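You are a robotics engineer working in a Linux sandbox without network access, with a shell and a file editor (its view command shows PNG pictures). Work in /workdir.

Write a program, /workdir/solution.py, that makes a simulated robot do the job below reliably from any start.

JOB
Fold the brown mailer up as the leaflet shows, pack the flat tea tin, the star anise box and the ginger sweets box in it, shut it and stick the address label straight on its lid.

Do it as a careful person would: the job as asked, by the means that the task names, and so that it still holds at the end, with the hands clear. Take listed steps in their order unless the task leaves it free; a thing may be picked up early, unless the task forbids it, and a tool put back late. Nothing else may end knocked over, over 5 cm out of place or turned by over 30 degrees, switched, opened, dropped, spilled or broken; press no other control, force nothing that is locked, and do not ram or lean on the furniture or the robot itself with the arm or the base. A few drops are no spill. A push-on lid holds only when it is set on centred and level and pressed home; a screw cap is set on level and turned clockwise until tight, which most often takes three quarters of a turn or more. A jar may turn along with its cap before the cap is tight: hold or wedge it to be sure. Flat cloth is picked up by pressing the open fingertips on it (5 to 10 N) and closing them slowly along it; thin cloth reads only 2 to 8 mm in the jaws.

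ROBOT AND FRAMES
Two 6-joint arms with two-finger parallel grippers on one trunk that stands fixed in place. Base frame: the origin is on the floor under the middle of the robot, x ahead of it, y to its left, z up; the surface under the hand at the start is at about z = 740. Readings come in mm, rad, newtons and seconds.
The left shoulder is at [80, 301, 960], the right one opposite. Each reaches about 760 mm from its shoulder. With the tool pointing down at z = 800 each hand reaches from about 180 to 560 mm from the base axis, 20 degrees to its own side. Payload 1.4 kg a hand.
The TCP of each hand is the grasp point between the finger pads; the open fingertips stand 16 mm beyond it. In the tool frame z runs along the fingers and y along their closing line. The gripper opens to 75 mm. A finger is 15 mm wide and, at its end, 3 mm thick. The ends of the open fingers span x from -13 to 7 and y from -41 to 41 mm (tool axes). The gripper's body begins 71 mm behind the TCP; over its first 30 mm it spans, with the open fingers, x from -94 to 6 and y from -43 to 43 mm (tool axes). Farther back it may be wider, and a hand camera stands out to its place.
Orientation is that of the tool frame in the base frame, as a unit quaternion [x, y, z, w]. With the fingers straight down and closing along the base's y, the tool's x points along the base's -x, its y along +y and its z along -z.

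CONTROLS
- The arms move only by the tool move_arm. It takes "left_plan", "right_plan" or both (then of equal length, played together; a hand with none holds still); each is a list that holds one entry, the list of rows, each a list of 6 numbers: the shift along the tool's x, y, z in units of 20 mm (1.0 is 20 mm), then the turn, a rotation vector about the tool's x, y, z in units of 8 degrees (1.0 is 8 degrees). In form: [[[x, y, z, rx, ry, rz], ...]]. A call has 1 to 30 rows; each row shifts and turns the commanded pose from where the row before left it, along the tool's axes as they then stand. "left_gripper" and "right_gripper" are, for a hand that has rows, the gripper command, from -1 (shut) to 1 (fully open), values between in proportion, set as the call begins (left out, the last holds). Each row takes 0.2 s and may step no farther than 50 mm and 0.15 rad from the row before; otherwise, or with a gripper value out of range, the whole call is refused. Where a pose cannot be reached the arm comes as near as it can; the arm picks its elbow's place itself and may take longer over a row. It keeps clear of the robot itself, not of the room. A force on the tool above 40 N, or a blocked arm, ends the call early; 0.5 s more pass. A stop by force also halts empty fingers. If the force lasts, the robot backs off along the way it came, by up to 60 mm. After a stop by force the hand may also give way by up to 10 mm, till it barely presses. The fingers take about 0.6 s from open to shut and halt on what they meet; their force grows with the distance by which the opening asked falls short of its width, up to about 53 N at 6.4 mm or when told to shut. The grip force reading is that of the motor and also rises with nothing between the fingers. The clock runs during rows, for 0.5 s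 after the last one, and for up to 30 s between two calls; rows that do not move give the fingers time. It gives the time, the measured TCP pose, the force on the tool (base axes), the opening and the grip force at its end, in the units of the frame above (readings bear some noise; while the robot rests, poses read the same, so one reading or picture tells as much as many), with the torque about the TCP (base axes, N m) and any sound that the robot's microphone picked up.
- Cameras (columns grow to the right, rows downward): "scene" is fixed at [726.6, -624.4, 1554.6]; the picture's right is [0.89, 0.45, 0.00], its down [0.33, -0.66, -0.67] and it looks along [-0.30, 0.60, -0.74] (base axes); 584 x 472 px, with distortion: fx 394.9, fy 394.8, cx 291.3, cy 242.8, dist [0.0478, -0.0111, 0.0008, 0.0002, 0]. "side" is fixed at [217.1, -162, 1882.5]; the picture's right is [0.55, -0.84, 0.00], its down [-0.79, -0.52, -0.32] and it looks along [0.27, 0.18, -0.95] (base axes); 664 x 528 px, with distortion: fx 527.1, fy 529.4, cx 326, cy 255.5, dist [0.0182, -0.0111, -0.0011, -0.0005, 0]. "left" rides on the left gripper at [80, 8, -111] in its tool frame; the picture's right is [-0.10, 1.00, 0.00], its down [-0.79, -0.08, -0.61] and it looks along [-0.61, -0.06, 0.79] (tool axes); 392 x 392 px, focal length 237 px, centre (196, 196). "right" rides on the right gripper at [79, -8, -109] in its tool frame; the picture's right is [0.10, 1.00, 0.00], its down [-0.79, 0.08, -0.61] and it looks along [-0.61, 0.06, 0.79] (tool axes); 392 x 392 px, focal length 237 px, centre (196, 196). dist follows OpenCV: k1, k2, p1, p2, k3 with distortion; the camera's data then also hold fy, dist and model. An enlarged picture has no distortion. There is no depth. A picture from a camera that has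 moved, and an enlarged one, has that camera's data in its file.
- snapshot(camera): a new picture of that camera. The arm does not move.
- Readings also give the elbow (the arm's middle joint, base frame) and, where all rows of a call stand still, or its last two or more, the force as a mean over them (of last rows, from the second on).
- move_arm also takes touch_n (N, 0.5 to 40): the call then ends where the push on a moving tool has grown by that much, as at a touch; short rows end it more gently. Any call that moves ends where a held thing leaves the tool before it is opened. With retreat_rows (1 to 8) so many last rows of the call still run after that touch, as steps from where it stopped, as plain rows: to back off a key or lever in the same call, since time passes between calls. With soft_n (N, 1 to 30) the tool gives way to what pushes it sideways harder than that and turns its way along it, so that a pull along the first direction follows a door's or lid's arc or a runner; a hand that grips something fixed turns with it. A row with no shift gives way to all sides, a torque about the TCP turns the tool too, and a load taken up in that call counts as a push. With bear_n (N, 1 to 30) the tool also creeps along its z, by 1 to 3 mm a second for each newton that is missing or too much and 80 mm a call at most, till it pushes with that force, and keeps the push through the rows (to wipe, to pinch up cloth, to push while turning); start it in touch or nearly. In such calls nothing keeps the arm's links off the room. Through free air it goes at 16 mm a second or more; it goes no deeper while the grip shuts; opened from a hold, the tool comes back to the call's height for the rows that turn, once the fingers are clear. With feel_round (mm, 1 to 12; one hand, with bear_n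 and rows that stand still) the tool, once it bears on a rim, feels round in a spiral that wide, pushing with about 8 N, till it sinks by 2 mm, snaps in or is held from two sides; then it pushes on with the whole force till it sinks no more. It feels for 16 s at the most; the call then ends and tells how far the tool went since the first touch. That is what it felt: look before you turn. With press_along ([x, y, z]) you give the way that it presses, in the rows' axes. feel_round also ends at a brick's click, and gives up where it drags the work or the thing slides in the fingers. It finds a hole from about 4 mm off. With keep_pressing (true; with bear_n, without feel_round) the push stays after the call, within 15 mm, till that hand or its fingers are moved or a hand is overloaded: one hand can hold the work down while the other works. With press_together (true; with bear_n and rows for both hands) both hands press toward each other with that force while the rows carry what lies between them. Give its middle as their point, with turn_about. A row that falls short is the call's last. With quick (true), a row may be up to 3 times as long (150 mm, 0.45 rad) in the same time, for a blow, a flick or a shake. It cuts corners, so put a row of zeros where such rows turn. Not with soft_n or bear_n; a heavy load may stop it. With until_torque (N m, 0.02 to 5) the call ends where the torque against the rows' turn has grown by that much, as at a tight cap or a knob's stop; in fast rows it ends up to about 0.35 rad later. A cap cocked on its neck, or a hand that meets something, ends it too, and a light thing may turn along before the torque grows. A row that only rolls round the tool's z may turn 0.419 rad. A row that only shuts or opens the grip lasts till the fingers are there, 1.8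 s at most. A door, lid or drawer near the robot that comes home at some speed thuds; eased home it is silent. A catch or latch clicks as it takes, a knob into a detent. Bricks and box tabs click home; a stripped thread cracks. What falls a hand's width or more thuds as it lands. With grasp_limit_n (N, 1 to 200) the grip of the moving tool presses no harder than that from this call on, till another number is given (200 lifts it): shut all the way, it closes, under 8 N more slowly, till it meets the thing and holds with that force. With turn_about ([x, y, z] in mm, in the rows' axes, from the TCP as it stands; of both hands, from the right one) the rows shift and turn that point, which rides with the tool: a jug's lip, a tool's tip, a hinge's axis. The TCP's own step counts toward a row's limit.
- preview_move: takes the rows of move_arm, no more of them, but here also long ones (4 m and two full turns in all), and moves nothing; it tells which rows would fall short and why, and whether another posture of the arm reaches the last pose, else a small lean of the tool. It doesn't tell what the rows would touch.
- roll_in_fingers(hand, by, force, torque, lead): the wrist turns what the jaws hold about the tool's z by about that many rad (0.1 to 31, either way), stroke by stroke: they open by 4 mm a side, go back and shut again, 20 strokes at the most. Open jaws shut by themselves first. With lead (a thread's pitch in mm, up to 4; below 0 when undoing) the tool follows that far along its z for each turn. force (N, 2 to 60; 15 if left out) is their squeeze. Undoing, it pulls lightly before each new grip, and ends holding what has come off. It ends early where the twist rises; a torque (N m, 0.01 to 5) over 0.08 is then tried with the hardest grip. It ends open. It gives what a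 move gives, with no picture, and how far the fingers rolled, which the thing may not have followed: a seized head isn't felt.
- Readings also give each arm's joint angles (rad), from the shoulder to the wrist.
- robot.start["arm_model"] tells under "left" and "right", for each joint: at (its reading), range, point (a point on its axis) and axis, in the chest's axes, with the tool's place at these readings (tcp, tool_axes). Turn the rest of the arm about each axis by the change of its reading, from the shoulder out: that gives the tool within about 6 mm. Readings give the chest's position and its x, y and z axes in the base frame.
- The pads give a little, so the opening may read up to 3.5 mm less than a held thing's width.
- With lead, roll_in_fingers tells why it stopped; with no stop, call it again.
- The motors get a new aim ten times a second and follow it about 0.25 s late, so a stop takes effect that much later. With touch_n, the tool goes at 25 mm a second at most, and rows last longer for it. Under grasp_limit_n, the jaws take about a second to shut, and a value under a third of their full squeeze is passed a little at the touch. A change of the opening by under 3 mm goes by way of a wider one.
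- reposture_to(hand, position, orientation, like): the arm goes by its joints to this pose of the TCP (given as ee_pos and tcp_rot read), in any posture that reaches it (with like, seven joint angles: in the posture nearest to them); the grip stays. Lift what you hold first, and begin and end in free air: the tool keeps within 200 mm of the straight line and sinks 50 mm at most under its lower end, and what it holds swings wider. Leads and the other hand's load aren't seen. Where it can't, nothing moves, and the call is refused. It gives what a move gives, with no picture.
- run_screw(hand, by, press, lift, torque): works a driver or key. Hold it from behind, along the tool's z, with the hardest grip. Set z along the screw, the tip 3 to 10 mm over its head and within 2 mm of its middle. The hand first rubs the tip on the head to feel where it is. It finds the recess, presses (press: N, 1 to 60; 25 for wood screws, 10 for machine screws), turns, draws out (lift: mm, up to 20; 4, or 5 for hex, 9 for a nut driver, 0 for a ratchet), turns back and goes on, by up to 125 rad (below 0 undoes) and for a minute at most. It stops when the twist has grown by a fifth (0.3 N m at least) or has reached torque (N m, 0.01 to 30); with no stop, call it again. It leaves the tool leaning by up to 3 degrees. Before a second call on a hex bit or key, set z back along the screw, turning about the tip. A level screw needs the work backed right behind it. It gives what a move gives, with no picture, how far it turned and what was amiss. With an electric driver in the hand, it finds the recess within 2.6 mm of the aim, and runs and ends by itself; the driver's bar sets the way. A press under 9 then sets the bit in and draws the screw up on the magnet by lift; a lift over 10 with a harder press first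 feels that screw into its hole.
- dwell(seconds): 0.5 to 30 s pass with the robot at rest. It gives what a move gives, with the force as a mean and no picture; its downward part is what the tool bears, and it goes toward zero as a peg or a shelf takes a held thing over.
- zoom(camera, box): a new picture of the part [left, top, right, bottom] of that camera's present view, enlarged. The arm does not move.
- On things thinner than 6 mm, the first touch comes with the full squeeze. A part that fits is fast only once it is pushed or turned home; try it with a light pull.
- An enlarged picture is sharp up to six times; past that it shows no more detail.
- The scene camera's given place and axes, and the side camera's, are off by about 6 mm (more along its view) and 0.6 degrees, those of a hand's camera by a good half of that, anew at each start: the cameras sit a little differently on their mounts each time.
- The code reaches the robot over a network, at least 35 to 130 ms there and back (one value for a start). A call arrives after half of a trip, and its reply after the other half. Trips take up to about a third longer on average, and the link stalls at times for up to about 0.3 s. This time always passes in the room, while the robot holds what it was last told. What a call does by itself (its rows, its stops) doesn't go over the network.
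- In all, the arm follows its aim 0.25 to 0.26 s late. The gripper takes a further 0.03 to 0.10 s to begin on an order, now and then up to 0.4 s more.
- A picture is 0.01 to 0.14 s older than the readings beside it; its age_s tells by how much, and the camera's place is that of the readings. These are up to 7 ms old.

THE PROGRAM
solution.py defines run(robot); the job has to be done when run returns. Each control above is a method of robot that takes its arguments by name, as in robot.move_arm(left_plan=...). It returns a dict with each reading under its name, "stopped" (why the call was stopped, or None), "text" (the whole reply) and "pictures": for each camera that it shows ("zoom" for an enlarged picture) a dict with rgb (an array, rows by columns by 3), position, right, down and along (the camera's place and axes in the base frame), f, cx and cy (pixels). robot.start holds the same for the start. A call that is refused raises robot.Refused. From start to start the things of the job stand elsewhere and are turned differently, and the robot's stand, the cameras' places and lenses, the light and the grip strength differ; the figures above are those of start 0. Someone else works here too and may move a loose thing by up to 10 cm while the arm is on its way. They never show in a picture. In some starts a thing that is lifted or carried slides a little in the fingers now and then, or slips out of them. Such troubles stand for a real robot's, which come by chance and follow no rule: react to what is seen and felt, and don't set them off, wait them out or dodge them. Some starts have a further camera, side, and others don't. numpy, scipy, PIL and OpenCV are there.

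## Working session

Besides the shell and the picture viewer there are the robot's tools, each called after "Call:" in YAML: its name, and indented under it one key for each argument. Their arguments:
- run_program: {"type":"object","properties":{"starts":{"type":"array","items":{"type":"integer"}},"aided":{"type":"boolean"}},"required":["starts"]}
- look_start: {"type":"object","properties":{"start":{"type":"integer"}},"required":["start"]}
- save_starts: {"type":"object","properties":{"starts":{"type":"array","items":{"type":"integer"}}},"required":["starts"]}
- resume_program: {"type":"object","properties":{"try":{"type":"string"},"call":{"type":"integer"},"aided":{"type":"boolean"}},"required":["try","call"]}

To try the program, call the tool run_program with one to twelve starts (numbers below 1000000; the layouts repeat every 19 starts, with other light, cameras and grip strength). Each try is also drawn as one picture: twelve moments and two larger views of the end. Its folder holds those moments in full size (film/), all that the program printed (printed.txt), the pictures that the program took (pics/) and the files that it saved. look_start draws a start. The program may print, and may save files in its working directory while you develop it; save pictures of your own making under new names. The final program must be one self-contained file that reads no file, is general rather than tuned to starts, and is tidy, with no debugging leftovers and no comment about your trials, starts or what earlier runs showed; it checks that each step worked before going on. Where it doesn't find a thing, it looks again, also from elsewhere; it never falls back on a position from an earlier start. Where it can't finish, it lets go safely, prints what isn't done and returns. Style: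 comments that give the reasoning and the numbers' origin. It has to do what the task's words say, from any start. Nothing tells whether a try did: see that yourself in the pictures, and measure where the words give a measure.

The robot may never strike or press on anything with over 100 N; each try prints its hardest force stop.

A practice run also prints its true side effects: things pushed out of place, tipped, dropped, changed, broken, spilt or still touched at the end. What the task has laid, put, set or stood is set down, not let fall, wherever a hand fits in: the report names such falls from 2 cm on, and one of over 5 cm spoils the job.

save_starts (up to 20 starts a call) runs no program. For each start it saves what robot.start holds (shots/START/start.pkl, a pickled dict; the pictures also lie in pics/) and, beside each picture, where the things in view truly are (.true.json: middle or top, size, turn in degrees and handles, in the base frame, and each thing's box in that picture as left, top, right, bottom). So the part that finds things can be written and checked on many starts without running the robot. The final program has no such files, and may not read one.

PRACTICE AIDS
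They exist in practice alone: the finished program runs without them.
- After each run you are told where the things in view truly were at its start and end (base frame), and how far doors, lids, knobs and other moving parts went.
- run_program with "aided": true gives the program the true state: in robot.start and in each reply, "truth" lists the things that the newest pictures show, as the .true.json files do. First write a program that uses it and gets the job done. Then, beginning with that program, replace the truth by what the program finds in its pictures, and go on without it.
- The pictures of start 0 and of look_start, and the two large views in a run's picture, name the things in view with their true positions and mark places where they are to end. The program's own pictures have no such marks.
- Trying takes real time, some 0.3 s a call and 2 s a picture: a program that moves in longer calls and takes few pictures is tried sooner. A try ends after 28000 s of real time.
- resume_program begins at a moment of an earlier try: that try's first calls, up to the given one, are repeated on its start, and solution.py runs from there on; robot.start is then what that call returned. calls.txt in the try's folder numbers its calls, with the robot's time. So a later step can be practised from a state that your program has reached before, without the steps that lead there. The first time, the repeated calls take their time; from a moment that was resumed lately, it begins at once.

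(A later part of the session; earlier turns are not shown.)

```bash
cd /workdir; cat /tmp/e1.py; cat src/80_job.py; cat exp/a.py; cat dry2.py
```

```text
from ed import *
sub('00','import itertools\n','import itertools\nfrom contextlib import suppress\nfrom functools import partial\n')
sub('45','''# The skin of the shut fingers' ends.''','''# The robot refuses to take an arm's links, of this radius, nearer to the other arm than this berth.
LINK_RADIUS, BERTH = 40, 12
# The skin of the shut fingers' ends.''')
sub('45','''    return np.concatenate([hand, np.stack(wrist + links, -2)], -2), np.r_[HAND_BALLS[:, 3], [40] * 12]''',
'''    return np.concatenate([hand, np.stack(wrist + links, -2)], -2), np.r_[HAND_BALLS[:, 3], [LINK_RADIUS] * 12]''')
sub('45','''        self.groups = [(cKDTree(middles[radii == r]), r) for r in np.unique(radii[radii > 11.9])]''',
'''        self.groups = [(cKDTree(middles[radii == r]), r + BERTH * (r == LINK_RADIUS))
                       for r in np.unique(radii[radii > 11.9])]''')
sub('45','''        clear[:, :FINGER_ENDS] += 99 * (name in touching)
''','''        clear[:, :FINGER_ENDS] += 99 * (name in touching)
        clear[:, len(HAND_BALLS):] -= BERTH / 2 * (name == "arm")
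''')
sub('50','''that the tabs have fixed; the hand that carries a good.
        self.holding, self.farthest, self.locked, self.carrying = {}, {}, {}, None
''','''that the tabs have fixed; the good in the left hand; the right hand's pose on the label that it has taken.
        self.holding, self.farthest, self.locked, self.carrying, self.on_label = {}, {}, {}, None, None
''')
sub('50','''            elif self.go(side, *way, opening=opening, step=42.0, swing=8.2):
                break
''','''                continue
            # Fingers that may still stand astride the card shut only once they are some 90 mm away.
            first = 3 if opening is not None and opening < arm.opening - 3 else 0
            legs = (way[:first], None), (way[first:] or way[-1:], opening)
            if all(self.go(side, *poses, opening=width, step=42.0, swing=8.2) for poses, width in legs if poses):
                break
''')
sub('65','''PACKED = {"flat tea tin": (29, 0, CARD), "star anise box": (-32, 0, CARD), "ginger sweets box": (-3, 0, CARD + 17)}''',
'''# The second has a choice of spots, to leave a finger's room beside the first wherever that has come to lie.
PACKED = {"flat tea tin": [(29, 0, CARD)], "star anise box": [(x, 0, CARD) for x in (-32, -35, -38, -41, -45)],
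          "ginger sweets box": [(-3, 0, CARD + 17)]}''')
sub('65','self.carrying = side','self.carrying = name')
sub('65','''    def find_again(self, name, near):''','''    def set_down(self):
        """Lower the good in the hand onto whatever is under it, and let it go."""
        side, arm = "left", self.arms["left"]
        x, y, z = apply(arm.pose, TIP)
        self.go(side, pose((TABLE_Z - z) * Z) @ arm.pose, step=8, touch_n=8)
        self.set_opening(side, arm.opening + 10, grasp_limit_n=200)
        self.go(side, pose(50 * Z) @ arm.goal)
        self.things[self.carrying], self.carrying = level_pose(x, y, TABLE_Z, heading(arm.pose[:3, 1])), None

    def find_again(self, name, near):''')
sub('70','''        rest, curl = self.angles[wall], self.angles.get(rim, 0) + self.angles.get(liner, 0)
''','''        # Once stood up, a wall rests at 36 degrees or more. A finger aimed any lower would meet the table.
        rest, curl = max(self.angles[wall], 36), self.angles.get(rim, 0) + self.angles.get(liner, 0)
''')
sub('70','''            way = [pose(6 * Z) @ self.place, pose(6 * Z) @ places[0], *places]
            arrived = self.go(side, *(way @ inverse(self.place) @ self.arms[side].goal), step=12, swing=5)
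''','''            way = [pose(6 * Z) @ self.place, pose(6 * Z) @ places[0], *places] @ inverse(self.place) @ self.arms[side].goal
            arrived = self.go(side, *way, step=12, swing=5)
            if not arrived:
                self.go(side, way[-1], step=8, swing=4)
            # The box may have turned in the fingers. With the grip eased it settles flat on the table.
            self.set_opening(side, self.arms[side].opening + 7)
            self.set_opening(side, 0)
''')
between('78','    def fetch_label(self):','    def dab(self, side, frame, spots):','''    def fetch_label(self):
        """Bring the label over the lid, and return how it has shifted in the fingers."""
        for _ in range(4):
            if self.on_label is None:
                if not self.spot_feeder():
                    self.survey("right", ["feeder"])
                    self.spot_feeder()
                self.on_label = self.peel_label()
            self.look(busy="right")
            offset = self.label_offset(self.hover_label(self.on_label))
            if offset is not None:
                return offset
            self.park("left")
            if not self.spot_feeder():
                break
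            self.on_label = None
        raise Trouble("the label is not in the fingers")

    def lay_label(self):
        """Once the box is seen to lie still, set the label's far edge on the lid, lower the rest and let go."""
        side, offset, pinch = "right", self.fetch_label(), self.on_label
        for _ in range(4):
            if self.stayed(6, 3, busy=side):
                break
            self.hover_label(pinch)
        aim = self.place @ LABEL_ON_LID @ inverse(offset)
        self.go(side, aim @ HOVER @ label_raised(label_slope(pinch)) @ pinch)
        self.go(side, *(aim @ label_raised(a) @ pinch for a in np.linspace(label_slope(pinch), 1, 6)), step=6)
        # The other hand pins it while the finger is drawn off the glue. If it can't, the glue alone has to hold it.
        with suppress(Trouble):
            self.dab(OTHER[side], self.place @ LABEL_ON_LID, [(0, 32), (0, 12), (0, -6)])
        self.go(side, aim @ pose(-4 * Y) @ pinch, opening=9)
        self.go(side, aim @ pose((0, -20, -4)) @ pinch, aim @ pose((0, -45, 5)) @ pinch, step=6)

    def press_label(self):
        """Press the label on all over, and see that it lies straight."""
        self.park("right")
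        for _ in range(3):
            self.dab("left", self.place @ LABEL_ON_LID, [(x, y) for y in (38, 20, 0, -22, -38) for x in (21, 0, -21)])
            self.let_go("left")
            if self.stayed(20, 10):
                break
        self.ensure("lid", 84, self.press_lid, "left", wish=87)
        offset = self.label_offset(self.place @ LABEL_ON_LID)
        self.park("left")
        if offset is None or not within(offset, np.eye(4), 15, 8):
            raise Trouble("the label does not lie straight on the lid")

''')


# ---------------------------------------------------------------- the job

class Job(Labeller):
    """The steps of the job, in their order."""

    def get_bearings(self):
        """Find everything and calibrate both arms on the blank; if that is moved meanwhile, begin again."""
        for attempt in range(3):
            self.place = None
            for arm in self.arms.values():
                arm.forget()
            try:
                self.park("right", "left")
                self.find_blank()
                for side in SIDES:
                    # While the table is unknown the hand stays high and near the body.
                    self.calibrate(side, PERCH[side] + (30, -150, -110), PERCH[side] + (210, 150, -10), 3)
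                    self.survey(side, list(GOODS) if side == "left" else ["feeder", "leaflet"])
                    self.park(side)
                for side in SIDES:
                    middle = (self.place[:3, 3] + WORK_PLACE[:3, 3]) / 2
                    self.calibrate(side, middle + (-220, -220, 45), middle + (220, 220, 160), 10)
                    self.park(side)
                if self.stayed(2.5, 1):
                    return self.centre_frame()
                raise Trouble("the blank does not lie still")
            except Trouble:
                note("again", traceback.format_exc()[-80:])
                if attempt == 2:
                    raise

    def raise_walls(self):
        self.ensure("back", 30, self.start_back, "left")
        self.ensure("front", 38, self.push_front, "left", 105)
        self.ensure("front", 77, self.push_front, "left", 149)
        # Once its ears are turned in the back can't be creased any farther, and under 83 degrees they block the rims.
        self.push_back("left", 149)
        self.ensure("back", 78, self.push_back, "left", 149, wish=85)

    def turn_ears_in(self):
        self.fold_ears("right")
        self.fold_ears("left")

    def clear_liners_way(self, side):
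        """A back that leans outward lifts its ear into the rim's way, and a wing that is bent forward catches the liner."""
        if not self.locked:
            self.square_back(side)
        for _ in range(2):
            wing_tip = apply(folded(self.angles)[side + " wing"], (SIGN[side] * 141.7, 190, CARD))
            if wing_tip[1] < 54:
                self.square_back(side)
            elif self.angles["back"] < 83:
                self.push_back(side, 94)

    def lock_side(self, side):
        self.ensure(side + " wall", 28, self.raise_side, side)
        for _ in range(3):
            self.clear_liners_way(side)
            self.roll_liner(side)
            if side + " liner" in self.locked:
                return
        raise Trouble(f"the {side} liner's tabs did not click into their slots")

    def fold_left(self):
        self.lock_side("left")

    def fold_right(self):
        """The left hand, still astride the finished wall, holds the box for the other one."""
        self.set_opening("left", 0)
        self.park("right")
        # The right hand has to get in low between the feeder and the box.
        feeder = [obstacle(name, self.things["feeder"]) for name in ("feeder", "label")]
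        lane = list(itertools.product((240, 280, 320), (-20, -70), (10, 70)))
        place = max((pose(y * Y) @ WORK_PLACE for y in range(0, 91, 10)),
                    key=lambda T: min(52, *(o.distance(apply(T, lane)).min() for o in feeder)))
        self.carry("left", [place], {"right wall": 10})
        self.lock_side("right")
        self.locked["front"] = 89.0
        self.park("right")
        self.carry("left", [PACK_PLACE])
        self.let_go("left")
        self.look()

    def pack_goods(self):
        for name, spot in PACKED.items():
            self.transfer(name, [self.place @ pose(spot)], 100 - spot[2])
        self.look()

    def shut(self):
        self.turn_wings_in(144)
        self.ensure("lid", 82, self.close_lid, "left", wish=87)

    def close_lid(self, side):
        """Tuck the flap in or, where its tip is already behind the front wall, only press the lid down."""
        flap_tip = apply(folded(self.angles)["flap"], (0, 305, 0))
        if flap_tip[1] > -68 and flap_tip[2] < 64:
            return self.press_lid(side)
        # The box has to be held unless the flap lies about level, so that the push on it goes down into the table.
        if self.angles["lid"] + self.angles["flap"] > 78:
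            self.park(OTHER[side])
            self.look()
        elif OTHER[side] not in self.holding:
            self.grip_front(OTHER[side], [self.bent(flap=75)])
        self.ensure("flap", 46, self.bend_flap, side)
        self.tuck(side)

    def give_up(self):
        """Set down what is carried, let go of the mailer and get the hands clear."""
        for side, arm in self.arms.items():
            try:
                if side == self.carrying:
                    self.go(side, pose((TABLE_Z - apply(arm.pose, TIP)[2]) * Z) @ arm.pose, step=8, touch_n=8)
                    self.go(side, pose(4 * Z) @ arm.goal, opening=arm.opening + 10)
                self.park(side)
            except (Trouble, self.robot.Refused) as trouble:
                print(f"The {side} hand stays where it is: {trouble}.")


def run(robot):
    job = Job(robot)
    steps = {"finding the things": [job.get_bearings],
             "folding the mailer up": [job.lay_out, job.raise_walls, job.turn_ears_in, job.fold_left, job.fold_right],
             "packing it": [job.pack_goods], "shutting it": [job.shut], "sticking the label on": [job.stick_label]}
    try:
        for name in list(steps):
            for step in steps[name]:
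                step()
            del steps[name]
    except (Trouble, robot.Refused) as trouble:
        job.give_up()
        print(f"Stopped, as {trouble}. Not done: {', '.join(steps)}.")
class J(Aided,Job): pass
STEPS='get_bearings lay_out raise_walls turn_ears_in fold_left fold_right pack_goods shut stick_label'.split()
TAIL=4
def run(robot):
    if DRY: return go(robot)
    out=sys.stdout; sys.stdout=open('log.txt','w',buffering=1); t0=time.time()
    try: go(robot)
    except Exception: print(traceback.format_exc()[-900:])
    sys.stdout=out; L=open('log.txt').read().split('\n'); print('\n'.join(L[:1]+L[1:][-TAIL:]),'real %.0f cpu %.0f'%(time.time()-t0,time.process_time()))
def go(robot,first=None,last='stick_label'):
    rig=begin(robot,J); QUIET.update(['under','path','lag','pry','push','up','set','lid','drawn','fixed'])
    print('tag',rig.tag)
    for s in STEPS[STEPS.index(first or getattr(rig,'next',STEPS[0])):STEPS.index(last)+1]:
        try: getattr(rig,s)()
        except Trouble as e: print('TROUBLE',s,e,[f.name for f in traceback.extract_tb(e.__traceback__)][2:]); break
        rig.next=(STEPS+[None])[STEPS.index(s)+1]; mark(rig,s)
    mark(rig,'end')
"""dry2.py layouts... : whole pipeline on ideal kinematics"""
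import sys,json
from tr import truth as tt
exec(open('solution.py').read()); DRY=True
if os.environ.get('WP'): WORK_PLACE=level_pose(*eval(os.environ['WP']))
exec(open('lib.py').read().split('\n',2)[2])
src=open('dry.py').read(); exec(src[src.index('class Mock'):src.index('t0=time')])
LEAF={0:(700,-219,-84),1:(593,-330,-110),2:(714,-268,-85),3:(579,-457,-72),4:(649,-294,-83),5:(602,-430,-89),6:(670,-439,-101),7:(720,-267,-96),8:(709,-424,-96),9:(769,-390,-91),10:(700,-300,-90),11:(662,-321,-88),12:(652,-221,-87),13:(599,-290,-109),14:(694,-366,-104),15:(662,-330,-90),16:(673,-579,-78),17:(633,-380,-98),18:(706,-161,-91)}
class D(J):
    def spot_good(s,name,near,reach):
        if reach==54: s.things[name]=near
        return True
    def holds(s,name): return True
    def on_table(s,p): return (p[...,0]>270)&(p[...,1]<680)
    def spot_feeder(s): near=s.things['feeder']@LABEL_ON_FEEDER; s.aim_camera('right',near[:3,3],near[:3,3]+215*Z+95*unit((ARM_BASE['right']-near[:3,3])*(1,1,0))); return True
    def label_offset(s,e): s.aim_camera('left',e[:3,3],e[:3,3]+(-10,60,230)); print('    cam',fmt(s.arms['left'].camera()[:3,3]-e[:3,3])); return np.eye(4)
    def draw_near(s,name): a=s.things[name]; J.draw_near(s,name); print('    drew',name[:4],fmt(a[:2,3]),'->',fmt(s.things[name][:2,3]))
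    def transfer(s,name,*a): J.transfer(s,name,*a); print('    moved',name[:4],fmt(s.things[name][:2,3])) if a[1]==50 else 0
    def carry(s,side,places,*a): print('    carry',fmt(spot_of(places[-1]))) if len(places)==1 and a else 0; J.carry(s,side,places,*a)
    def drag(s,g): print('    drag',fmt(g[:2,3]),int(heading(g[:3,0]))); J.drag(s,g)
_mv=Rig.move; NEAR={}
def mv(s,paths,*a,**k):
    if 'right' in paths and s.label_waits:
        P=[s.arms['right'].goal]+list(paths['right']); P=np.array([blend(a_,b_,t) for a_,b_ in zip(P,P[1:]) for t in(.25,.5,.75,1)])
        m_,r_=arm_balls('right',P,s.arms['right'].opening); F=s.things['feeder']
        for n_,o in(('label',block(F,(-30,-45,74),(30,45,76))),('feeder',obstacle('feeder',F)),('leaflet',obstacle('leaflet',s.things['leaflet']))):
            c=(o.distance(m_)-r_).min(); NEAR[n_]=min(NEAR.get(n_,(999,)),(round(c),'/'.join(f.name for f in traceback.extract_stack()[-5:-2])))
    return _mv(s,paths,*a,**k)
Rig.move=mv
for i in map(int,sys.argv[3:]):
    st0=pickle.load(open(f'shots/{i}/start.pkl','rb')); T=tt(i)
    m=Mock.__new__(Mock); m.t=0; m.n=0; m.truth=[]; m.start=st0; m.op={h:75 for h in SIDES}
    RIG=rig=D(m); CAL=[('52:39',85),('52:41',168),('52:45',163),('52:47',170),('52:50',155),('52:56',221),('52:49',133)]; cal=state_at(*CAL[i%7])['arms']; [setattr(rig.arms[h],'terms',cal[h].terms) for h in SIDES]; m.T={h:rig.arms[h].aim for h in SIDES}; m.last=st0; m.hook=lambda:0
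    lp=lambda n:level_pose(*T[n]['centre'][:2],740,T[n]['yaw'])
    rig.place=lp('brown mailer') if sys.argv[1]=='lay_out' else WORK_PLACE; rig.angles=dict.fromkeys(list(PANELS)[1:],0.)
    rig.things={**{n:lp(n) if sys.argv[1]=='lay_out' else level_pose(330+110*k,480,740,110) for k,n in enumerate(GOODS)},'feeder':lp('address label'),'leaflet':level_pose(*LEAF[i][:2],740,LEAF[i][2])}
    if sys.argv[1]=='stick_label': rig.angles=dict.fromkeys(rig.angles,90.)
    if sys.argv[1] in('shut','pack_goods'): rig.locked={'left wall':90.}; rig.angles={n:0. if n.split()[-1] in('lid','flap','wing') else 90. for n in rig.angles}
    if sys.argv[1]=='fold_right': rig.angles.update({'front':90.,'back':85.,'right wall':10.,'right front ear':80.,'right back ear':80.}); rig.locked={'left '+k:v for k,v in LOCKED_SIDE.items()}; rig.angles.update(rig.locked)
    QUIET.update(['under','path','lag','pry']); 
    if os.environ.get('V'): QUIET.remove('path')
    print('== layout',i,fmt(rig.place[:2,3]),T['brown mailer']['yaw']); t0=time.time()
    try:
        rig.park('right','left')
        if sys.argv[1]=='fold_right': U=pose(apply(rig.place,(-90,-6,20)))@pose(axes=rig.place[:3,:3])@turn(X,25)@hand((0,0,0),-Z,Y); U=max((U,U@turn(Z,180,TIP)),key=lambda u:rig.arms['left'].joints(u)[1]); rig.go('left',U,opening=24); rig.holding['left']=22,[65*Z]
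        for s in STEPS[STEPS.index(sys.argv[1]):STEPS.index(sys.argv[2])+1]: getattr(rig,s)()
    except Trouble as e: print('    TROUBLE',e,[f.name for f in traceback.extract_tb(e.__traceback__)][1:])
    print('    %d calls %.0f s cpu %.0f'%(m.n,m.t,time.time()-t0),*[f'{k} {v[0]} {v[1]};' for k,v in NEAR.items() if v[0]<15]); NEAR.clear()
```

```bash
cd /workdir; wc -l src/*; cat src/50_rig.py
```

```text
    21 src/00_head.py
   129 src/10_geom.py
    84 src/20_mailer.py
   114 src/30_vision.py
   117 src/35_things.py
   113 src/40_arm.py
   142 src/45_room.py
   162 src/47_track.py
   209 src/50_rig.py
   219 src/55_sight.py
   186 src/60_hands.py
   211 src/65_goods.py
   254 src/70_fold.py
   115 src/75_lid.py
   150 src/78_label.py
   133 src/80_job.py
  2359 total


# ---------------------------------------------------------------- moving

class Trouble(Exception):
    """A step did not come off."""


SIDES = ("left", "right")
OTHER = {"left": "right", "right": "left"}
SIGN = {"left": -1, "right": 1}


def hand(tip, pointing, edge, opening=0.0, finger=0):
    """The tool pose with the fingertips (or finger +1 or -1 alone) at tip, and the fingers' straight edge toward edge."""
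    z = unit(pointing)
    x = unit(edge - z * np.dot(edge, z))
    axes = np.c_[x, np.cross(z, x), z]
    return pose(np.asarray(tip, float) - axes @ (TIP + finger * opening / 2 * Y), axes)


class Rig:
    """Both arms, moved in true poses."""

    def __init__(self, robot):
        self.robot = robot
        self.arms = {side: Arm(side, robot.start) for side in SIDES}
        self.random = np.random.default_rng(0)
        self.heard = ""
        # For each hand that holds the mailer, how to let go; for each crease, how far it has been bent; the angles
        # that the tabs have fixed; the hand that carries a good.
        self.holding, self.farthest, self.locked, self.carrying = {}, {}, {}, None
        # What is known of the room: the mailer's place and crease angles, and the poses of the other things.
        self.place, self.angles, self.things, self.label_waits = None, {}, {}, True

    def loose_things(self):
        found = {name: obstacle(name, T) for name, T in self.things.items()}
        if "feeder" in found and self.label_waits:
            found["label"] = obstacle("label", self.things["feeder"])
        return found

    def obstacles(self, side, place=None, angles=None, alone=False):
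        """All that one arm has to keep clear of, with the mailer as it is or in another state."""
        found, other = {**FURNITURE, **self.loose_things()}, self.arms[OTHER[side]]
        if not alone:
            found["arm"] = Balls(*arm_balls(other.side, other.pose, other.opening))
        if self.place is not None:
            found.update(panel_prisms(self.place if place is None else place, angles or self.angles))
        return found

    def call(self, control, **arguments):
        reply = getattr(self.robot, control)(**arguments)
        for arm in self.arms.values():
            arm.take(reply)
        self.heard += reply["text"]
        return reply

    def move(self, paths, step=20.0, swing=7.0, openings=None, **options):
        """Take each hand in paths through its true poses, all in step. Tells whether they ran to the end."""
        paths = {side: [self.arms[side].goal] + list(path) for side, path in paths.items()}
        aims = {side: [] for side in paths}
        for k in range(1, max(map(len, paths.values()))):
            legs = {side: (path[min(k, len(path)) - 1], path[min(k, len(path) - 1)]) for side, path in paths.items()}
            n = int(np.ceil(max(max(np.divide(gap(*leg), (step, swing))) for leg in legs.values()) + 1e-6))
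            for side, leg in legs.items():
                aims[side] += [self.arms[side].read_of(blend(*leg, (i + 1) / n)) for i in range(n)]
        # A call takes 30 rows, in units of 20 mm and 8 degrees.
        for first in range(0, len(aims[side]), 30):
            arguments = dict(options)
            for side in paths:
                poses = [self.arms[side].aim] + aims[side][first:first + 30]
                steps = [inverse(A) @ B for A, B in zip(poses, poses[1:])]
                arguments[side + "_plan"] = [[np.r_[D[:3, 3] / 20, np.degrees(rotvec(D)) / 8].tolist() for D in steps]]
                if side in (openings or {}):
                    arguments[side + "_gripper"] = float(np.clip(openings[side] / 37.5 - 1, -1, 1))
            reply = self.call("move_arm", **arguments)
            cut_short = bool(reply["stopped"]) or "out of reach" in reply["text"]
            for side in paths:
                self.arms[side].aim = self.arms[side].read if cut_short else aims[side][first:first + 30][-1]
                self.arms[side].astray |= "out of reach" in reply["text"]
            if reply["stopped"] and len(paths) == 1:
                # A stop also makes the other hand's measured pose its commanded one, so its hold has to be renewed.
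                other = self.arms[OTHER[side]]
                goal, other.aim = other.goal, other.read
                if other.side in self.holding and f"({other.side} hand)" not in reply["text"]:
                    self.go(other.side, goal)
            if cut_short:
                return False
        return True

    def go(self, side, *poses, opening=None, **options):
        return self.move({side: poses}, openings=None if opening is None else {side: opening}, **options)

    def set_opening(self, side, opening, **options):
        self.go(side, self.arms[side].goal, opening=opening, **options)

    def route(self, side, start, end, opening, margin=12.0, avoid={}):
        """Tool poses that lead from start to end clear of all obstacles; None if none is found.

        It tries the straight way in joint angles, then grows a tree from either end (RRT-connect).
        """
        arm, obstacles = self.arms[side], {**self.obstacles(side), **avoid}
        base = arm.base(arm.terms)

        def tool(q):
            return base @ linkage(side, q)[0]

        ends = [joints_for(side, inverse(base) @ T)[0] for T in (start, end)]
        low = np.minimum.reduce([JOINT_LOW + 0.07 + [0, 0, 0.45, 0, 0, 0], *ends])
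        high = np.maximum.reduce([JOINT_HIGH - 0.07, *ends])
        # About how far the hand goes for one rad of each joint.
        lever = np.array([400, 400, 350, 230, 170, 90])
        # An end may lie nearer to things than the margin; the way has to draw clear from there.
        at_ends = np.minimum(clearance(arm, tool(np.array(ends)), opening, obstacles), margin) - 0.5

        def free(a, b):
            q = np.linspace(a, b, int(np.linalg.norm((b - a) * lever) / 8) + 2)
            needed = (at_ends + 0.12 * np.linalg.norm((q[:, None] - ends) * lever, axis=2)).min(1)
            return (clearance(arm, tool(q), opening, obstacles) >= np.minimum(needed, margin)).all()

        way = ends if free(*ends) else None
        trees = [([q], [None]) for q in ends]
        for k in range(2500):
            if way:
                break
            middle = ends[0] + self.random.uniform() * (ends[1] - ends[0])
            sample = np.clip(middle + self.random.normal(0, [.25, .3, .35, .45, .45, .5]) - [0, .2, 0, 0, 0, 0], low, high)
            nodes, parents = trees[k % 2]
            near = int(np.argmin(np.linalg.norm((np.array(nodes) - sample) * lever, axis=1)))
            stride = self.random.uniform(20, 140) / np.linalg.norm((sample - nodes[near]) * lever)
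            q = nodes[near] + (sample - nodes[near]) * min(1.0, stride)
            if not free(nodes[near], q):
                continue
            nodes.append(q)
            parents.append(near)
            far = int(np.argmin(np.linalg.norm((np.array(trees[1 - k % 2][0]) - q) * lever, axis=1)))
            if free(q, trees[1 - k % 2][0][far]):
                halves = []
                for (nodes, parents), i in zip(trees, (far, -1) if k % 2 else (-1, far)):
                    halves.append([])
                    while i is not None:
                        halves[-1].append(nodes[i])
                        i = parents[i]
                way = halves[0][::-1] + halves[1]
        if not way:
            return None

        def spaced(way):
            return [way[0]] + [q for a, b in zip(way, way[1:])
                               for q in np.linspace(a, b, int(np.linalg.norm((b - a) * lever) / 32) + 2)[1:]]

        for _ in range(2 * (len(way) > 2)):
            dense, way = spaced(way)[::-1], [way[-1]]
            while len(dense) > 1:
                reach = next((i for i in range(len(dense) - 1, 1, -1) if free(dense[0], dense[i])), 1)
                way.append(dense[reach])
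                dense = dense[reach:]
        return [tool(q) for q in spaced(way)[1:]]

    def travel(self, side, end, opening=None, margin=12.0, avoid={}):
        """Go through free air to a pose."""
        arm = self.arms[side]
        if arm.joints(end)[1] < 0:
            raise Trouble(f"the {side} hand can't reach {end[:3, 3].round()}")
        for _ in range(3):
            way = self.route(side, arm.goal, end, max(arm.opening, opening or 0), margin, avoid)
            if way is None:
                margin /= 2
            elif self.go(side, *way, opening=opening, step=42.0, swing=8.2):
                break
        else:
            raise Trouble(f"the {side} hand found no way to {end[:3, 3].round()}")
        # This control takes an absolute pose, so after it the commanded pose is known again.
        if arm.astray or gap(arm.read, arm.aim)[0] > 6:
            note("resync", side)
            self.call("reposture_to", hand=side, position=arm.aim[:3, 3].tolist(),
                      orientation=Rotation.from_matrix(arm.aim[:3, :3]).as_quat().tolist())
            arm.astray = False

    def let_go(self, side):
        """Undo a hold, which is noted as the opening that frees it and the shifts that lead away from it."""
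        if side in self.holding:
            T, (opening, shifts) = self.arms[side].pose, self.holding.pop(side)
            if opening:
                self.go(side, T, opening=opening, grasp_limit_n=200)
            if not self.go(side, *pose(shifts) @ T, step=14):
                # The other arm may be in the way. The fingers must get clear all the same, or they would shut on the card.
                self.go(side, drawn_back(self.arms[side].pose, 50), step=14)

    def bent(self, **angles):
        """A state of the mailer: its place and its crease angles."""
        return self.place, {**self.angles, **angles}

    def checked(self, side, costs, what):
        """Refuse a plan that would clash with something, rather than only graze it."""
        note("plan", side, what, np.round(costs, 1))
        if max(costs) > 30:
            raise Trouble(f"the {side} hand has no room to {what}")

    def best(self, side, ways, opening, what, touching=(), extra=0.0, states=None):
        """Of several ways (runs of poses, one for each state), the one with the most room."""
        ways = np.array(ways)
        states, openings = states or ways.shape[1] * [self.bent()], np.broadcast_to(opening, ways.shape[1])
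        costs = np.array([strain(self.arms[side], ways[:, k], openings[k], self.obstacles(side, *state), touching)
                          for k, state in enumerate(states)])
        best = np.argmin(costs.max(0) + costs.mean(0) + extra)
        note("path", ways[best], side, states, costs[:, best], openings[np.argmax(costs[:, best])])
        self.checked(side, costs[:, best], what)
        return list(ways[best])
```

```bash
cd /workdir && PYTHONPATH=.:$PYTHONPATH python3 /tmp/e1.py; cat src/55_sight.py src/60_hands.py
```

```text
# ---------------------------------------------------------------- looking round

# Where the mailer is folded, its front toward the robot: both wrists have the most room there.
WORK_PLACE = level_pose(412, 105, TABLE_Z, -81)
# Where it is packed and shut: turned a little farther, so that the left hand reaches over the open lid.
PACK_PLACE = level_pose(399, 105, TABLE_Z, -73)
# Where a free hand keeps its camera: near the body and high up, out of the other hand's way.
PERCH = {"left": np.array([215.0, 370.0, 1040.0]), "right": np.array([215.0, -170.0, 1040.0])}
# The part of the table that is searched for each thing, and the turns that it may have.
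HAUNTS = {"blank": ((260, -300), (640, 420)), "feeder": ((220, -560), (680, -80), (-180, 0)),
          "leaflet": ((500, -620), (860, -60), (-135, -45)), **{name: ((200, -60), (870, 700)) for name in GOODS}}
TABLE_GRID = np.array([(x, y, TABLE_Z) for x in range(150, 1100, 10) for y in range(-800, 1000, 10)])
CARD_RGB = np.array([160.0, 128.0, 90.0])


class Scout(Rig):
    """Finds the things and follows the mailer."""

    def __init__(self, robot):
        super().__init__(robot)
        # For each fixed camera a first view, whose pose is put right later; for each camera the gains that undo its cast.
        self.fixed = {name: View(picture)
                      for name, picture in robot.start.get("pictures", {}).items() if name in ("scene", "side")}
        self.gains = {}
        self.table_seen = np.zeros((0, 3))

    def masked(self, view):
        """The view with both arms blotted out."""
        for side, arm in self.arms.items():
            view.hide(*arm_balls(side, arm.pose, arm.opening))
        return view

    def hand_view(self, side):
        view = View(self.robot.snapshot(camera=side)["pictures"][side], self.gains.get(side, 1.0))
        view.camera = self.arms[side].camera()
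        return self.masked(view)

    def fixed_view(self, name, middle=None, radius=300.0):
        """A fixed camera's whole picture, or the part round a point enlarged."""
        first = self.fixed[name]
        half = size = first.size
        if middle is not None:
            half = first.K[0, 0] * radius / np.linalg.norm(middle - first.camera[:3, 3]) * size / size[0]
        if half[0] > 0.45 * size[0]:
            picture = self.robot.snapshot(camera=name)["pictures"][name]
        else:
            at = np.clip(first.project(middle), half + 1, size - half - 1)
            picture = self.robot.zoom(camera=name, box=np.r_[at - half, at + half].tolist())["pictures"]["zoom"]
        view = View(picture, self.gains.get(name, 1.0))
        view.camera = first.camera @ inverse(first.given) @ view.given
        return self.masked(view)

    def aim_camera(self, side, target, spot=None):
        """Bring a hand's camera to about this spot, with the target just clear of the shut fingers in its picture."""
        arm, spot = self.arms[side], PERCH[side] if spot is None else spot
        shifts = np.array([(x, y, z) for x in (-40, 0, 40, 80) for y in (-90, -45, 0, 45, 90) for z in (-50, 0, 50)])
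        poses = []
        for camera in spot + shifts:
            ahead = unit(target - camera)
            T = hand((0, 0, 0), ahead, -toward(heading(ahead))) @ turn(Y, 19)
            poses.append([pose(camera - (T @ arm.mount)[:3, 3]) @ T])
        T, = self.best(side, poses, 0, "look", extra=np.sum((shifts / 130) ** 2, 1))
        if not within(T, arm.goal, 15, 4) or arm.opening > 3:
            self.travel(side, T, opening=0)

    def watch(self, side, target, spot=None):
        self.aim_camera(side, target, spot)
        return self.hand_view(side)

    def park(self, *sides):
        """Let go, and watch the mailer from the perch."""
        for side in sides:
            self.let_go(side)
            self.aim_camera(side, apply(WORK_PLACE if self.place is None else self.place, (0, 35, 45)))

    def look(self, expected={}, lying="floor", busy=None):
        """Bring the mailer's place and angles up to date. The last step should have left the expected angles."""
        guess = spot_of(self.place @ folded(self.angles)[lying])
        self.angles = {**self.angles, **expected}
        self.place = laid(guess, self.angles, lying)
        free = [side for side in SIDES if side not in (*self.holding, busy)]
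        self.park(*free)
        views = [self.hand_view(side) for side in free]
        views += [self.fixed_view(name, apply(self.place, (0, 50, 60)), 290) for name in self.fixed if name in self.gains]
        for attempt in range(4):
            if attempt > 1:
                views += [self.watch(side, self.place[:3, 3], PERCH[side] + (0, 300 * attempt - 750, 60)) for side in free]
            spot, angles, share = track(views, guess, self.angles, lying, expected, attempt > 0)
            note("tracked", views, spot, angles, share, lying, expected, guess)
            # Edges against the pale wall or in shadow don't show, so a right fit finds 50 to 80 % of the outline.
            if share > 0.42:
                self.place, self.angles = laid(spot, angles, lying), {**angles, **self.locked}
                return
        raise Trouble("the mailer is lost from sight")

    def stayed(self, mm, degrees, busy=None):
        """Look at the mailer, and tell whether it is still about where it was."""
        before = self.place
        self.look(busy=busy)
        return within(before, self.place, mm, degrees)

    def balance(self, name, view):
        """Set a camera's gains such that the flat blank has the same colour in all pictures."""
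        spots = apply(self.place, [(*spot, CARD) for spot in PRESS_SPOTS])
        pixels = view.project(spots)[None]
        on_card = view.tones_at(pixels)[1] > 0.3
        if on_card.sum() > 20:
            self.gains[name] = self.gains.get(name, 1.0) * CARD_RGB / np.percentile(view.sample(pixels)[on_card], 70, axis=0)

    def find_blank(self):
        """Find the flat blank, and correct the fixed cameras by it. All later poses are reckoned from this place."""
        for attempt in range(3):
            views = [self.fixed_view(name) for name in self.fixed]
            views += [self.hand_view(side) for side in SIDES if attempt == 2]
            self.place, shares = LOOKS["blank"].seek(views, *HAUNTS["blank"])
            note("blank", shares * 100)
            if shares.max() > 0.25:
                break
            self.place = None
            for side, s in SIGN.items():
                self.aim_camera(side, WORK_PLACE[:3, 3], PERCH[side] - (1 - attempt) * s * 200 * Y)
        else:
            raise Trouble("the flat mailer is not to be seen")
        self.angles = dict.fromkeys(list(PANELS)[1:], 0.0)
        for name, first in self.fixed.items():
            view = self.fixed_view(name, apply(self.place, 80 * Y))
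            fit = camera_from_blank(view, inverse(self.blank_in(view)) @ view.camera, (10, 5, 3, 2))
            if fit:
                view.camera = self.place @ fit[0]
                first.camera = view.camera @ inverse(view.given) @ first.given
                self.balance(name, view)
                note("fixed", name, np.array(gap(first.camera, first.given)))

    def blank_in(self, view):
        """Where a camera that is some degrees off sees the blank."""
        spot, yaw = self.place[:2, 3], heading(self.place[:3, 0])
        return LOOKS["blank"].seek([view], spot - 88, spot + 88, (yaw - 14, yaw + 15))[0]

    def calibrate(self, side, low, high, count):
        """Learn the arm's errors from pictures of the flat blank, taken in postures that differ as much as may be."""
        arm, place, known = self.arms[side], self.place, len(self.arms[side].sightings)
        edge = apply(place, BLANK_EDGE[0][::4])
        poses = pose(self.random.uniform(low, high, (12000, 3)), self.random.choice(STANCES[STANCES[:, 2, 2] < -0.3], 12000))

        def shows_blank(T):
            # The lower half of the picture is filled by the gripper.
            local = apply(inverse(T @ arm.mount), edge)
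            slopes = local[:, :2] / np.maximum(local[:, 2:], 1)
            slopes = slopes[(abs(slopes - (0, -0.38)) < (0.76, 0.39)).all(1)]
            return len(slopes) >= 33 and np.linalg.eigvalsh(np.cov(slopes.T))[0] >= 0.175 ** 2

        poses = np.array([T for T in poses[joints_for(side, poses)[1] > 8] if shows_blank(T)]).reshape(-1, 4, 4)[:800]
        stations = poses[clearance(arm, poses, 75, self.obstacles(side)) > 28][:200]
        if len(stations) < count:
            raise Trouble(f"the {side} hand can't get a view of the blank")
        postures = joints_for(side, stations)[0] * [2.5, 1.5, 1, 1, 1.5, 1]
        chosen = [int(np.argmax(stations[:, 2, 3]))]
        while len(chosen) < count + 4:
            chosen.append(int(np.argmax(np.linalg.norm(postures[:, None] - postures[chosen], axis=2).min(1))))
        order, rest = chosen[:1], chosen[1:count]
        while rest:
            order.append(min(rest, key=lambda i: abs(postures[i] - postures[order[-1]]).max()))
            rest.remove(order[-1])
        for i in order + chosen[count:]:
            way = self.route(side, arm.goal, stations[i], 75, margin=25)
            if way is None or not self.go(side, *way, way[-1], opening=75, step=42.0, swing=8.2):
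                continue
            view = self.hand_view(side)
            seen_at = self.blank_in(view) if len(arm.sightings) < 5 else place
            fit = camera_from_blank(view, inverse(seen_at) @ view.camera, (18, 12, 6, 3, 2))
            if fit:
                view.camera = place @ fit[0]
                note("learn", side, gap(view.camera, arm.camera()))
                arm.learn(view.camera, fit[1])
                if side not in self.gains:
                    self.balance(side, view)
            if len(arm.sightings) == known + count:
                return
        raise Trouble(f"the {side} hand's camera can't make out the blank")

    def centre_frame(self):
        """The fixed cameras misplace the blank by up to 30 mm, so both arms seem shifted by as much. Shift all back."""
        shift = np.mean([arm.terms[18:20] for arm in self.arms.values()], 0)
        back = pose((*-shift, 0))
        for arm in self.arms.values():
            arm.terms[18:20] -= shift
        for view in self.fixed.values():
            view.camera = back @ view.camera
        self.place, self.table_seen = back @ self.place, apply(back, self.table_seen)
        self.things = {name: back @ T for name, T in self.things.items()}

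    def survey(self, side, names):
        """Find these things on one hand's half of the table, from more and more places till all are seen."""
        s, missing = -SIGN[side], list(names)
        views = [self.fixed_view(name) for name in self.fixed if name in self.gains]
        for y, near, far in ((320, (370, 390), (620, 300)), (150, (340, 260), (600, 140)), (480, (360, 560), (600, 520))):
            views += [self.watch(side, np.array([x, s * aim, TABLE_Z]), np.array([190, s * y, 1080]))
                      for x, aim in (near, far)]
            for name in list(missing):
                T, shares = LOOKS[name].seek(views, *HAUNTS[name])
                note("found", name, T, shares)
                if shares.max() > (0.17 if name == "leaflet" else 0.4):
                    self.things[name] = T
                    missing.remove(name)
            for view in views[-2:]:
                light, warmth, _ = view.tones_at(view.project(TABLE_GRID).reshape(95, -1, 2))
                blue = ndimage.binary_opening((warmth < -0.03) & (light > 4.2), np.ones((5, 5)))
                self.table_seen = np.r_[self.table_seen, TABLE_GRID[blue.ravel()]]
            note("views", "survey", views)
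            if not missing:
                return
        if missing != ["leaflet"]:
            raise Trouble("not to be seen: the " + ", the ".join(missing))

    def on_table(self, points):
        """The table top is convex, so it covers the hull of all that was seen of it."""
        return Prism(np.eye(4), self.table_seen[:, :2], 0, 2000).distance(points) < 0


# ---------------------------------------------------------------- what the hands do to the card

def springs_back_to(angle):
    """Where a crease comes to rest after it was held at this angle for CREEP seconds; its first 12 degrees are elastic."""
    return 0.66 * (angle - 12)


CREEP = 8.0
OUTER, INNER = -1, 1


def touch_poses(frame, panel, spot, face, gap=0.0):
    """For each stance, the pose at which the shut fingers touch one face of a panel, their tips over spot.

    Where the fingers cross the panel's edge and touch with their side, the tips stand off the face; that costs.
    """
    prism = Prism(np.eye(4), PANELS[panel][3], 0, CARD)
    skin = (FINGER_SKIN - TIP) @ np.swapaxes(frame[:3, :3].T @ STANCES, 1, 2)
    over = ((skin[..., :2] + spot) @ prism.normals.T - prism.offsets).max(2) < 0
    heights = np.where(over, -face * skin[..., 2], -9)
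    stand_off, contact = heights.max(1), skin[np.arange(len(skin)), heights.argmax(1)]
    tips = apply(frame, (*spot, CARD / 2) + np.outer(face * (CARD / 2 + stand_off + gap), Z))
    sunk = np.maximum(TABLE_Z - tips[:, 2] - (STANCES[:, 2] @ (FINGER_SKIN - TIP).T).min(1), 0)
    cost = (stand_off / 16) ** 2 + np.sum((contact[:, :2] / 45) ** 2, 1) + (sunk / 2) ** 2
    return pose(tips + np.outer(sunk, Z) - STANCES @ TIP, STANCES), cost


def drawn_back(T, distance):
    """Along the middle of the fingers' taper, so that they stay within the room they took up."""
    return T @ pose(distance * unit((-0.36, 0, -1)))


def cheapest_way(costs):
    """One stance for each station, such that their costs and the turning between them are least."""
    total, came_from = costs[0], []
    for cost in costs[1:]:
        ways = total[NEIGHBOURS] + 0.12 * (APART > 0) + (APART / 40) ** 2
        came_from.append(NEIGHBOURS[np.arange(len(total)), ways.argmin(1)])
        total = ways.min(1) + cost
    way = [int(total.argmin())]
    for links in came_from[::-1]:
        way.append(links[way[-1]])
    return way[::-1]


class Hands(Scout):
    """Pushes and holds the card with the fingertips. Spots on it are given by their place in the flat blank."""

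    def press_pose(self, side, panel, spots, states=(), lean=35.0):
        """Where to press a panel on the table, leaning away from the other hand and clear of the mailer in all states."""
        frame = self.place @ folded(self.angles)[panel]
        poses, cost = map(np.concatenate, zip(*[touch_poses(frame, panel, spot, INNER) for spot in spots]))
        wish = toward(-100 if side == "right" else 100, 90 - lean)
        cost += 6 * (1 - poses[:, :3, :3] @ unit((-0.36, 0, -1)) @ wish)
        worst = np.zeros(len(cost))
        for k, state in enumerate([(self.place, self.angles), *states[::-2]]):
            keep = np.argsort(cost + worst)[:500 if k > 1 else 2500]
            poses, cost = poses[keep], cost[keep]
            obstacles = self.obstacles(side, *state)
            worst = np.maximum(worst[keep], strain(self.arms[side], poses, 0, obstacles, (panel, "table")))
        best = np.argmin(cost + worst)
        self.checked(side, [(cost + worst)[best]], f"hold the {panel} down")
        return poses[best]

    def hold(self, side, panel, spots, states=(), force=15.0, lean=35.0):
        """Hold a panel down on the table at one of these spots."""
        self.let_go(side)
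        self.press(side, self.press_pose(side, panel, spots, states, lean), force)

    def press(self, side, T, force):
        self.travel(side, self.clear_of(side, T), opening=0)
        self.go(side, pose(4 * Z) @ T, T, pressing(side, T, -force * Z), step=7, swing=3)
        self.holding[side] = 0, [0 * Z, 4 * Z, (self.clear_of(side, T) - T)[:3, 3]]

    def stroke(self, side, spots, states, face=OUTER, start=None):
        """A pose for each state (place, angles) at which the shut fingers touch the card at that state's spot."""
        stations = []
        for k, (spot, (place, angles)) in enumerate(zip(spots, states)):
            panel = panel_at(spot)
            poses, cost = touch_poses(place @ folded(angles)[panel], panel, spot, face, gap=0 if k else 3.0)
            obstacles = self.obstacles(side, place, angles)
            cost[cost < 9] += strain(self.arms[side], poses[cost < 9], 0, obstacles, (panel, "table"))
            cost[cost >= 9] *= 1.5
            cost[cost < 9] += np.maximum(12 - self.room_behind(side, poses[cost < 9]), 0) / 3
            stations.append((poses, cost))
        if start is not None:
            stations[0] = np.tile(start, (len(STANCES), 1, 1)), 30 * np.sum((STANCES - start[:3, :3]) ** 2, (1, 2))
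        way = cheapest_way([cost for _, cost in stations])
        path = [poses[i] for (poses, _), i in zip(stations, way)]
        note("path", path, side, states, [cost[i] for (_, cost), i in zip(stations, way)])
        self.checked(side, [cost[i] for (_, cost), i in zip(stations, way)], f"fold the {panel}")
        return path

    def room_behind(self, side, poses):
        """How near the arm comes to the loose things when it draws back from these poses."""
        middles, radii = arm_balls(side, drawn_back(poses, 25), 0)
        return np.min([(o.distance(middles) - radii).min(-1) for o in self.loose_things().values()], 0)

    def approach(self, side, T):
        self.travel(side, self.clear_of(side, T), opening=0)
        self.go(side, T, step=8)

    def clear_of(self, side, T):
        """The pose a little back from T from which it is approached."""
        return next((A for A in (drawn_back(T, d) for d in (25, 18, 12, 6)) if self.arms[side].joints(A)[1] > 2), T)

    def sweep(self, side, spots, states, push, back_to=0, face=OUTER, wait=CREEP, start=None):
        """Push the card through its states, wait, and ease it back to the state back_to.

        The last of the spots holds for all further states; push is the force needed at first and at the end.
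        """
        spots = spots + spots[-1:] * len(states)
        path = self.stroke(side, spots, states, face, start)
        if start is None:
            self.approach(side, path[0])
        note("under", side)
        aims = [pressing(side, T, -face * force * (place @ folded(angles)[panel_at(spot)])[:3, 2])
                for T, spot, (place, angles), force in zip(path, spots, states, np.linspace(*push, len(path)))]
        if not self.go(side, *aims[1:], step=10, swing=5):
            # Something is in the way: go back from where the hand was stopped.
            path, back_to, wait = path[:1 + np.argmin([gap(T, self.arms[side].pose)[0] for T in path])], 0, 0
        note("swept", side)
        if wait:
            self.call("dwell", seconds=wait)
        self.go(side, *path[back_to:][::-1], self.clear_of(side, path[back_to]), step=16)

    def pry_wing(self, side, s, overtravel):
        """Lift a wing off the table by the friction of one fingertip against its cut edge, till the crease takes a set."""
        def path(skew, dip, finger, press):
            pointing = toward(90 + s * 90 + skew, -dip)
            edge = finger * np.cross(pointing, Z)
            arc = [(8, 76), (-0.4, 70)] + [(a, 60.3 - press * (1 - a / 110)) for a in range(0, 46, 5)]
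            return [self.place @ hand((s * (81.4 + r * np.cos(np.radians(a))), 197, 1 + r * np.sin(np.radians(a))),
                                      pointing, edge, 24, finger) for a, r in arc]

        obstacles = self.obstacles(side)
        choices = [(skew, dip, finger) for skew in range(-30, 31, 6) for dip in (30, 35, 40) for finger in (1, -1)]
        costs = [strain(self.arms[side], np.array(path(*c, overtravel))[::2], 24, obstacles, obstacles).max()
                 + (c[0] / 22) ** 2 + ((c[1] - 33) / 9) ** 2 for c in choices]
        self.checked(side, [min(costs)], "lift a wing")
        note("pry", choices[int(np.argmin(costs))])
        way = path(*choices[int(np.argmin(costs))], overtravel)
        self.travel(side, way[0], opening=24)
        self.go(side, way[1], way[2], step=4)
        note("push", side)
        self.go(side, *way[3:], *6 * way[-1:], step=6)
        note("up", side)
        self.go(side, way[-1] @ pose(-35 * Z), step=12)

    def drag(self, goal):
        """One stroke of sliding the flat blank to a place, under the fingertips of both hands."""
        tracks, ends, aims, places = {}, {}, {}, [blend(self.place, goal, t) for t in np.linspace(0, 1, 11)]
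        for side, s in SIGN.items():
            wish = apply(inverse(places[5]), (410, min(goal[1, 3], 110) - s * 125, TABLE_Z))[:2]
            # Pressing down farther than 460 mm from its base, the arm is nearly straight and can't push on.
            far = np.max([np.linalg.norm(PRESS_SPOTS - apply(inverse(place), ARM_BASE[side])[:2], axis=1)
                          for place in places], 0)
            spot = PRESS_SPOTS[np.argmin(np.linalg.norm(PRESS_SPOTS - wish, axis=1) + 2 * np.maximum(far - 460, 0))]
            tracks[side] = np.array([apply(place, (*spot, CARD + 1)) for place in places])
        # The blank pivots about the finger that moves less. That one presses lightly, or it would brake the turn.
        lengths = {side: np.linalg.norm(tips[-1] - tips[0]) + 1 for side, tips in tracks.items()}
        loads = {side: 4 + 9 * (lengths[side] / max(lengths.values())) ** 2 for side in SIDES}
        for side, tips in tracks.items():
            # A fingertip that runs ahead of its wrist digs in and jams, so the wrist leads a little.
            ahead = unit(tips[-1] - tips[0] + 1e-3 * X)
            leaning = 30 * STANCES @ unit(WRIST_TO_TCP + TIP) @ unit(Z + 0.1 * ahead)
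            ways = pose(tips[::5] - (STANCES @ TIP)[:, None], STANCES[:, None])
            states = [(place, self.angles) for place in places[::5]]
            T = self.best(side, ways, 0, "slide the blank", [*PANELS, "table"], leaning, states)[0]
            self.press(side, T, loads[side])
            ends[side] = pose(tips[1:] - tips[0]) @ self.arms[side].pose
            aims[side] = [pressing(side, T, loads[side] * (ahead / 3 - Z)) for T in ends[side]]
        unhindered = self.move(aims, step=12)
        # The soft wrists trail behind: make up for that, then take the side load off again.
        for _ in range(3):
            lags = {side: (apply(ends[side][-1], TIP) - apply(arm.pose, TIP)) * (1, 1, 0) for side, arm in self.arms.items()}
            note("lag", lags)
            if unhindered and max(map(np.linalg.norm, lags.values())) > 3:
                unhindered = self.move({side: [pose(lags[side]) @ arm.goal] for side, arm in self.arms.items()}, step=6)
        self.move({side: [pressing(side, arm.pose, -loads[side] * Z)] for side, arm in self.arms.items()})
        for side in SIDES:
            self.let_go(side)
        self.place = goal
        self.look()
```

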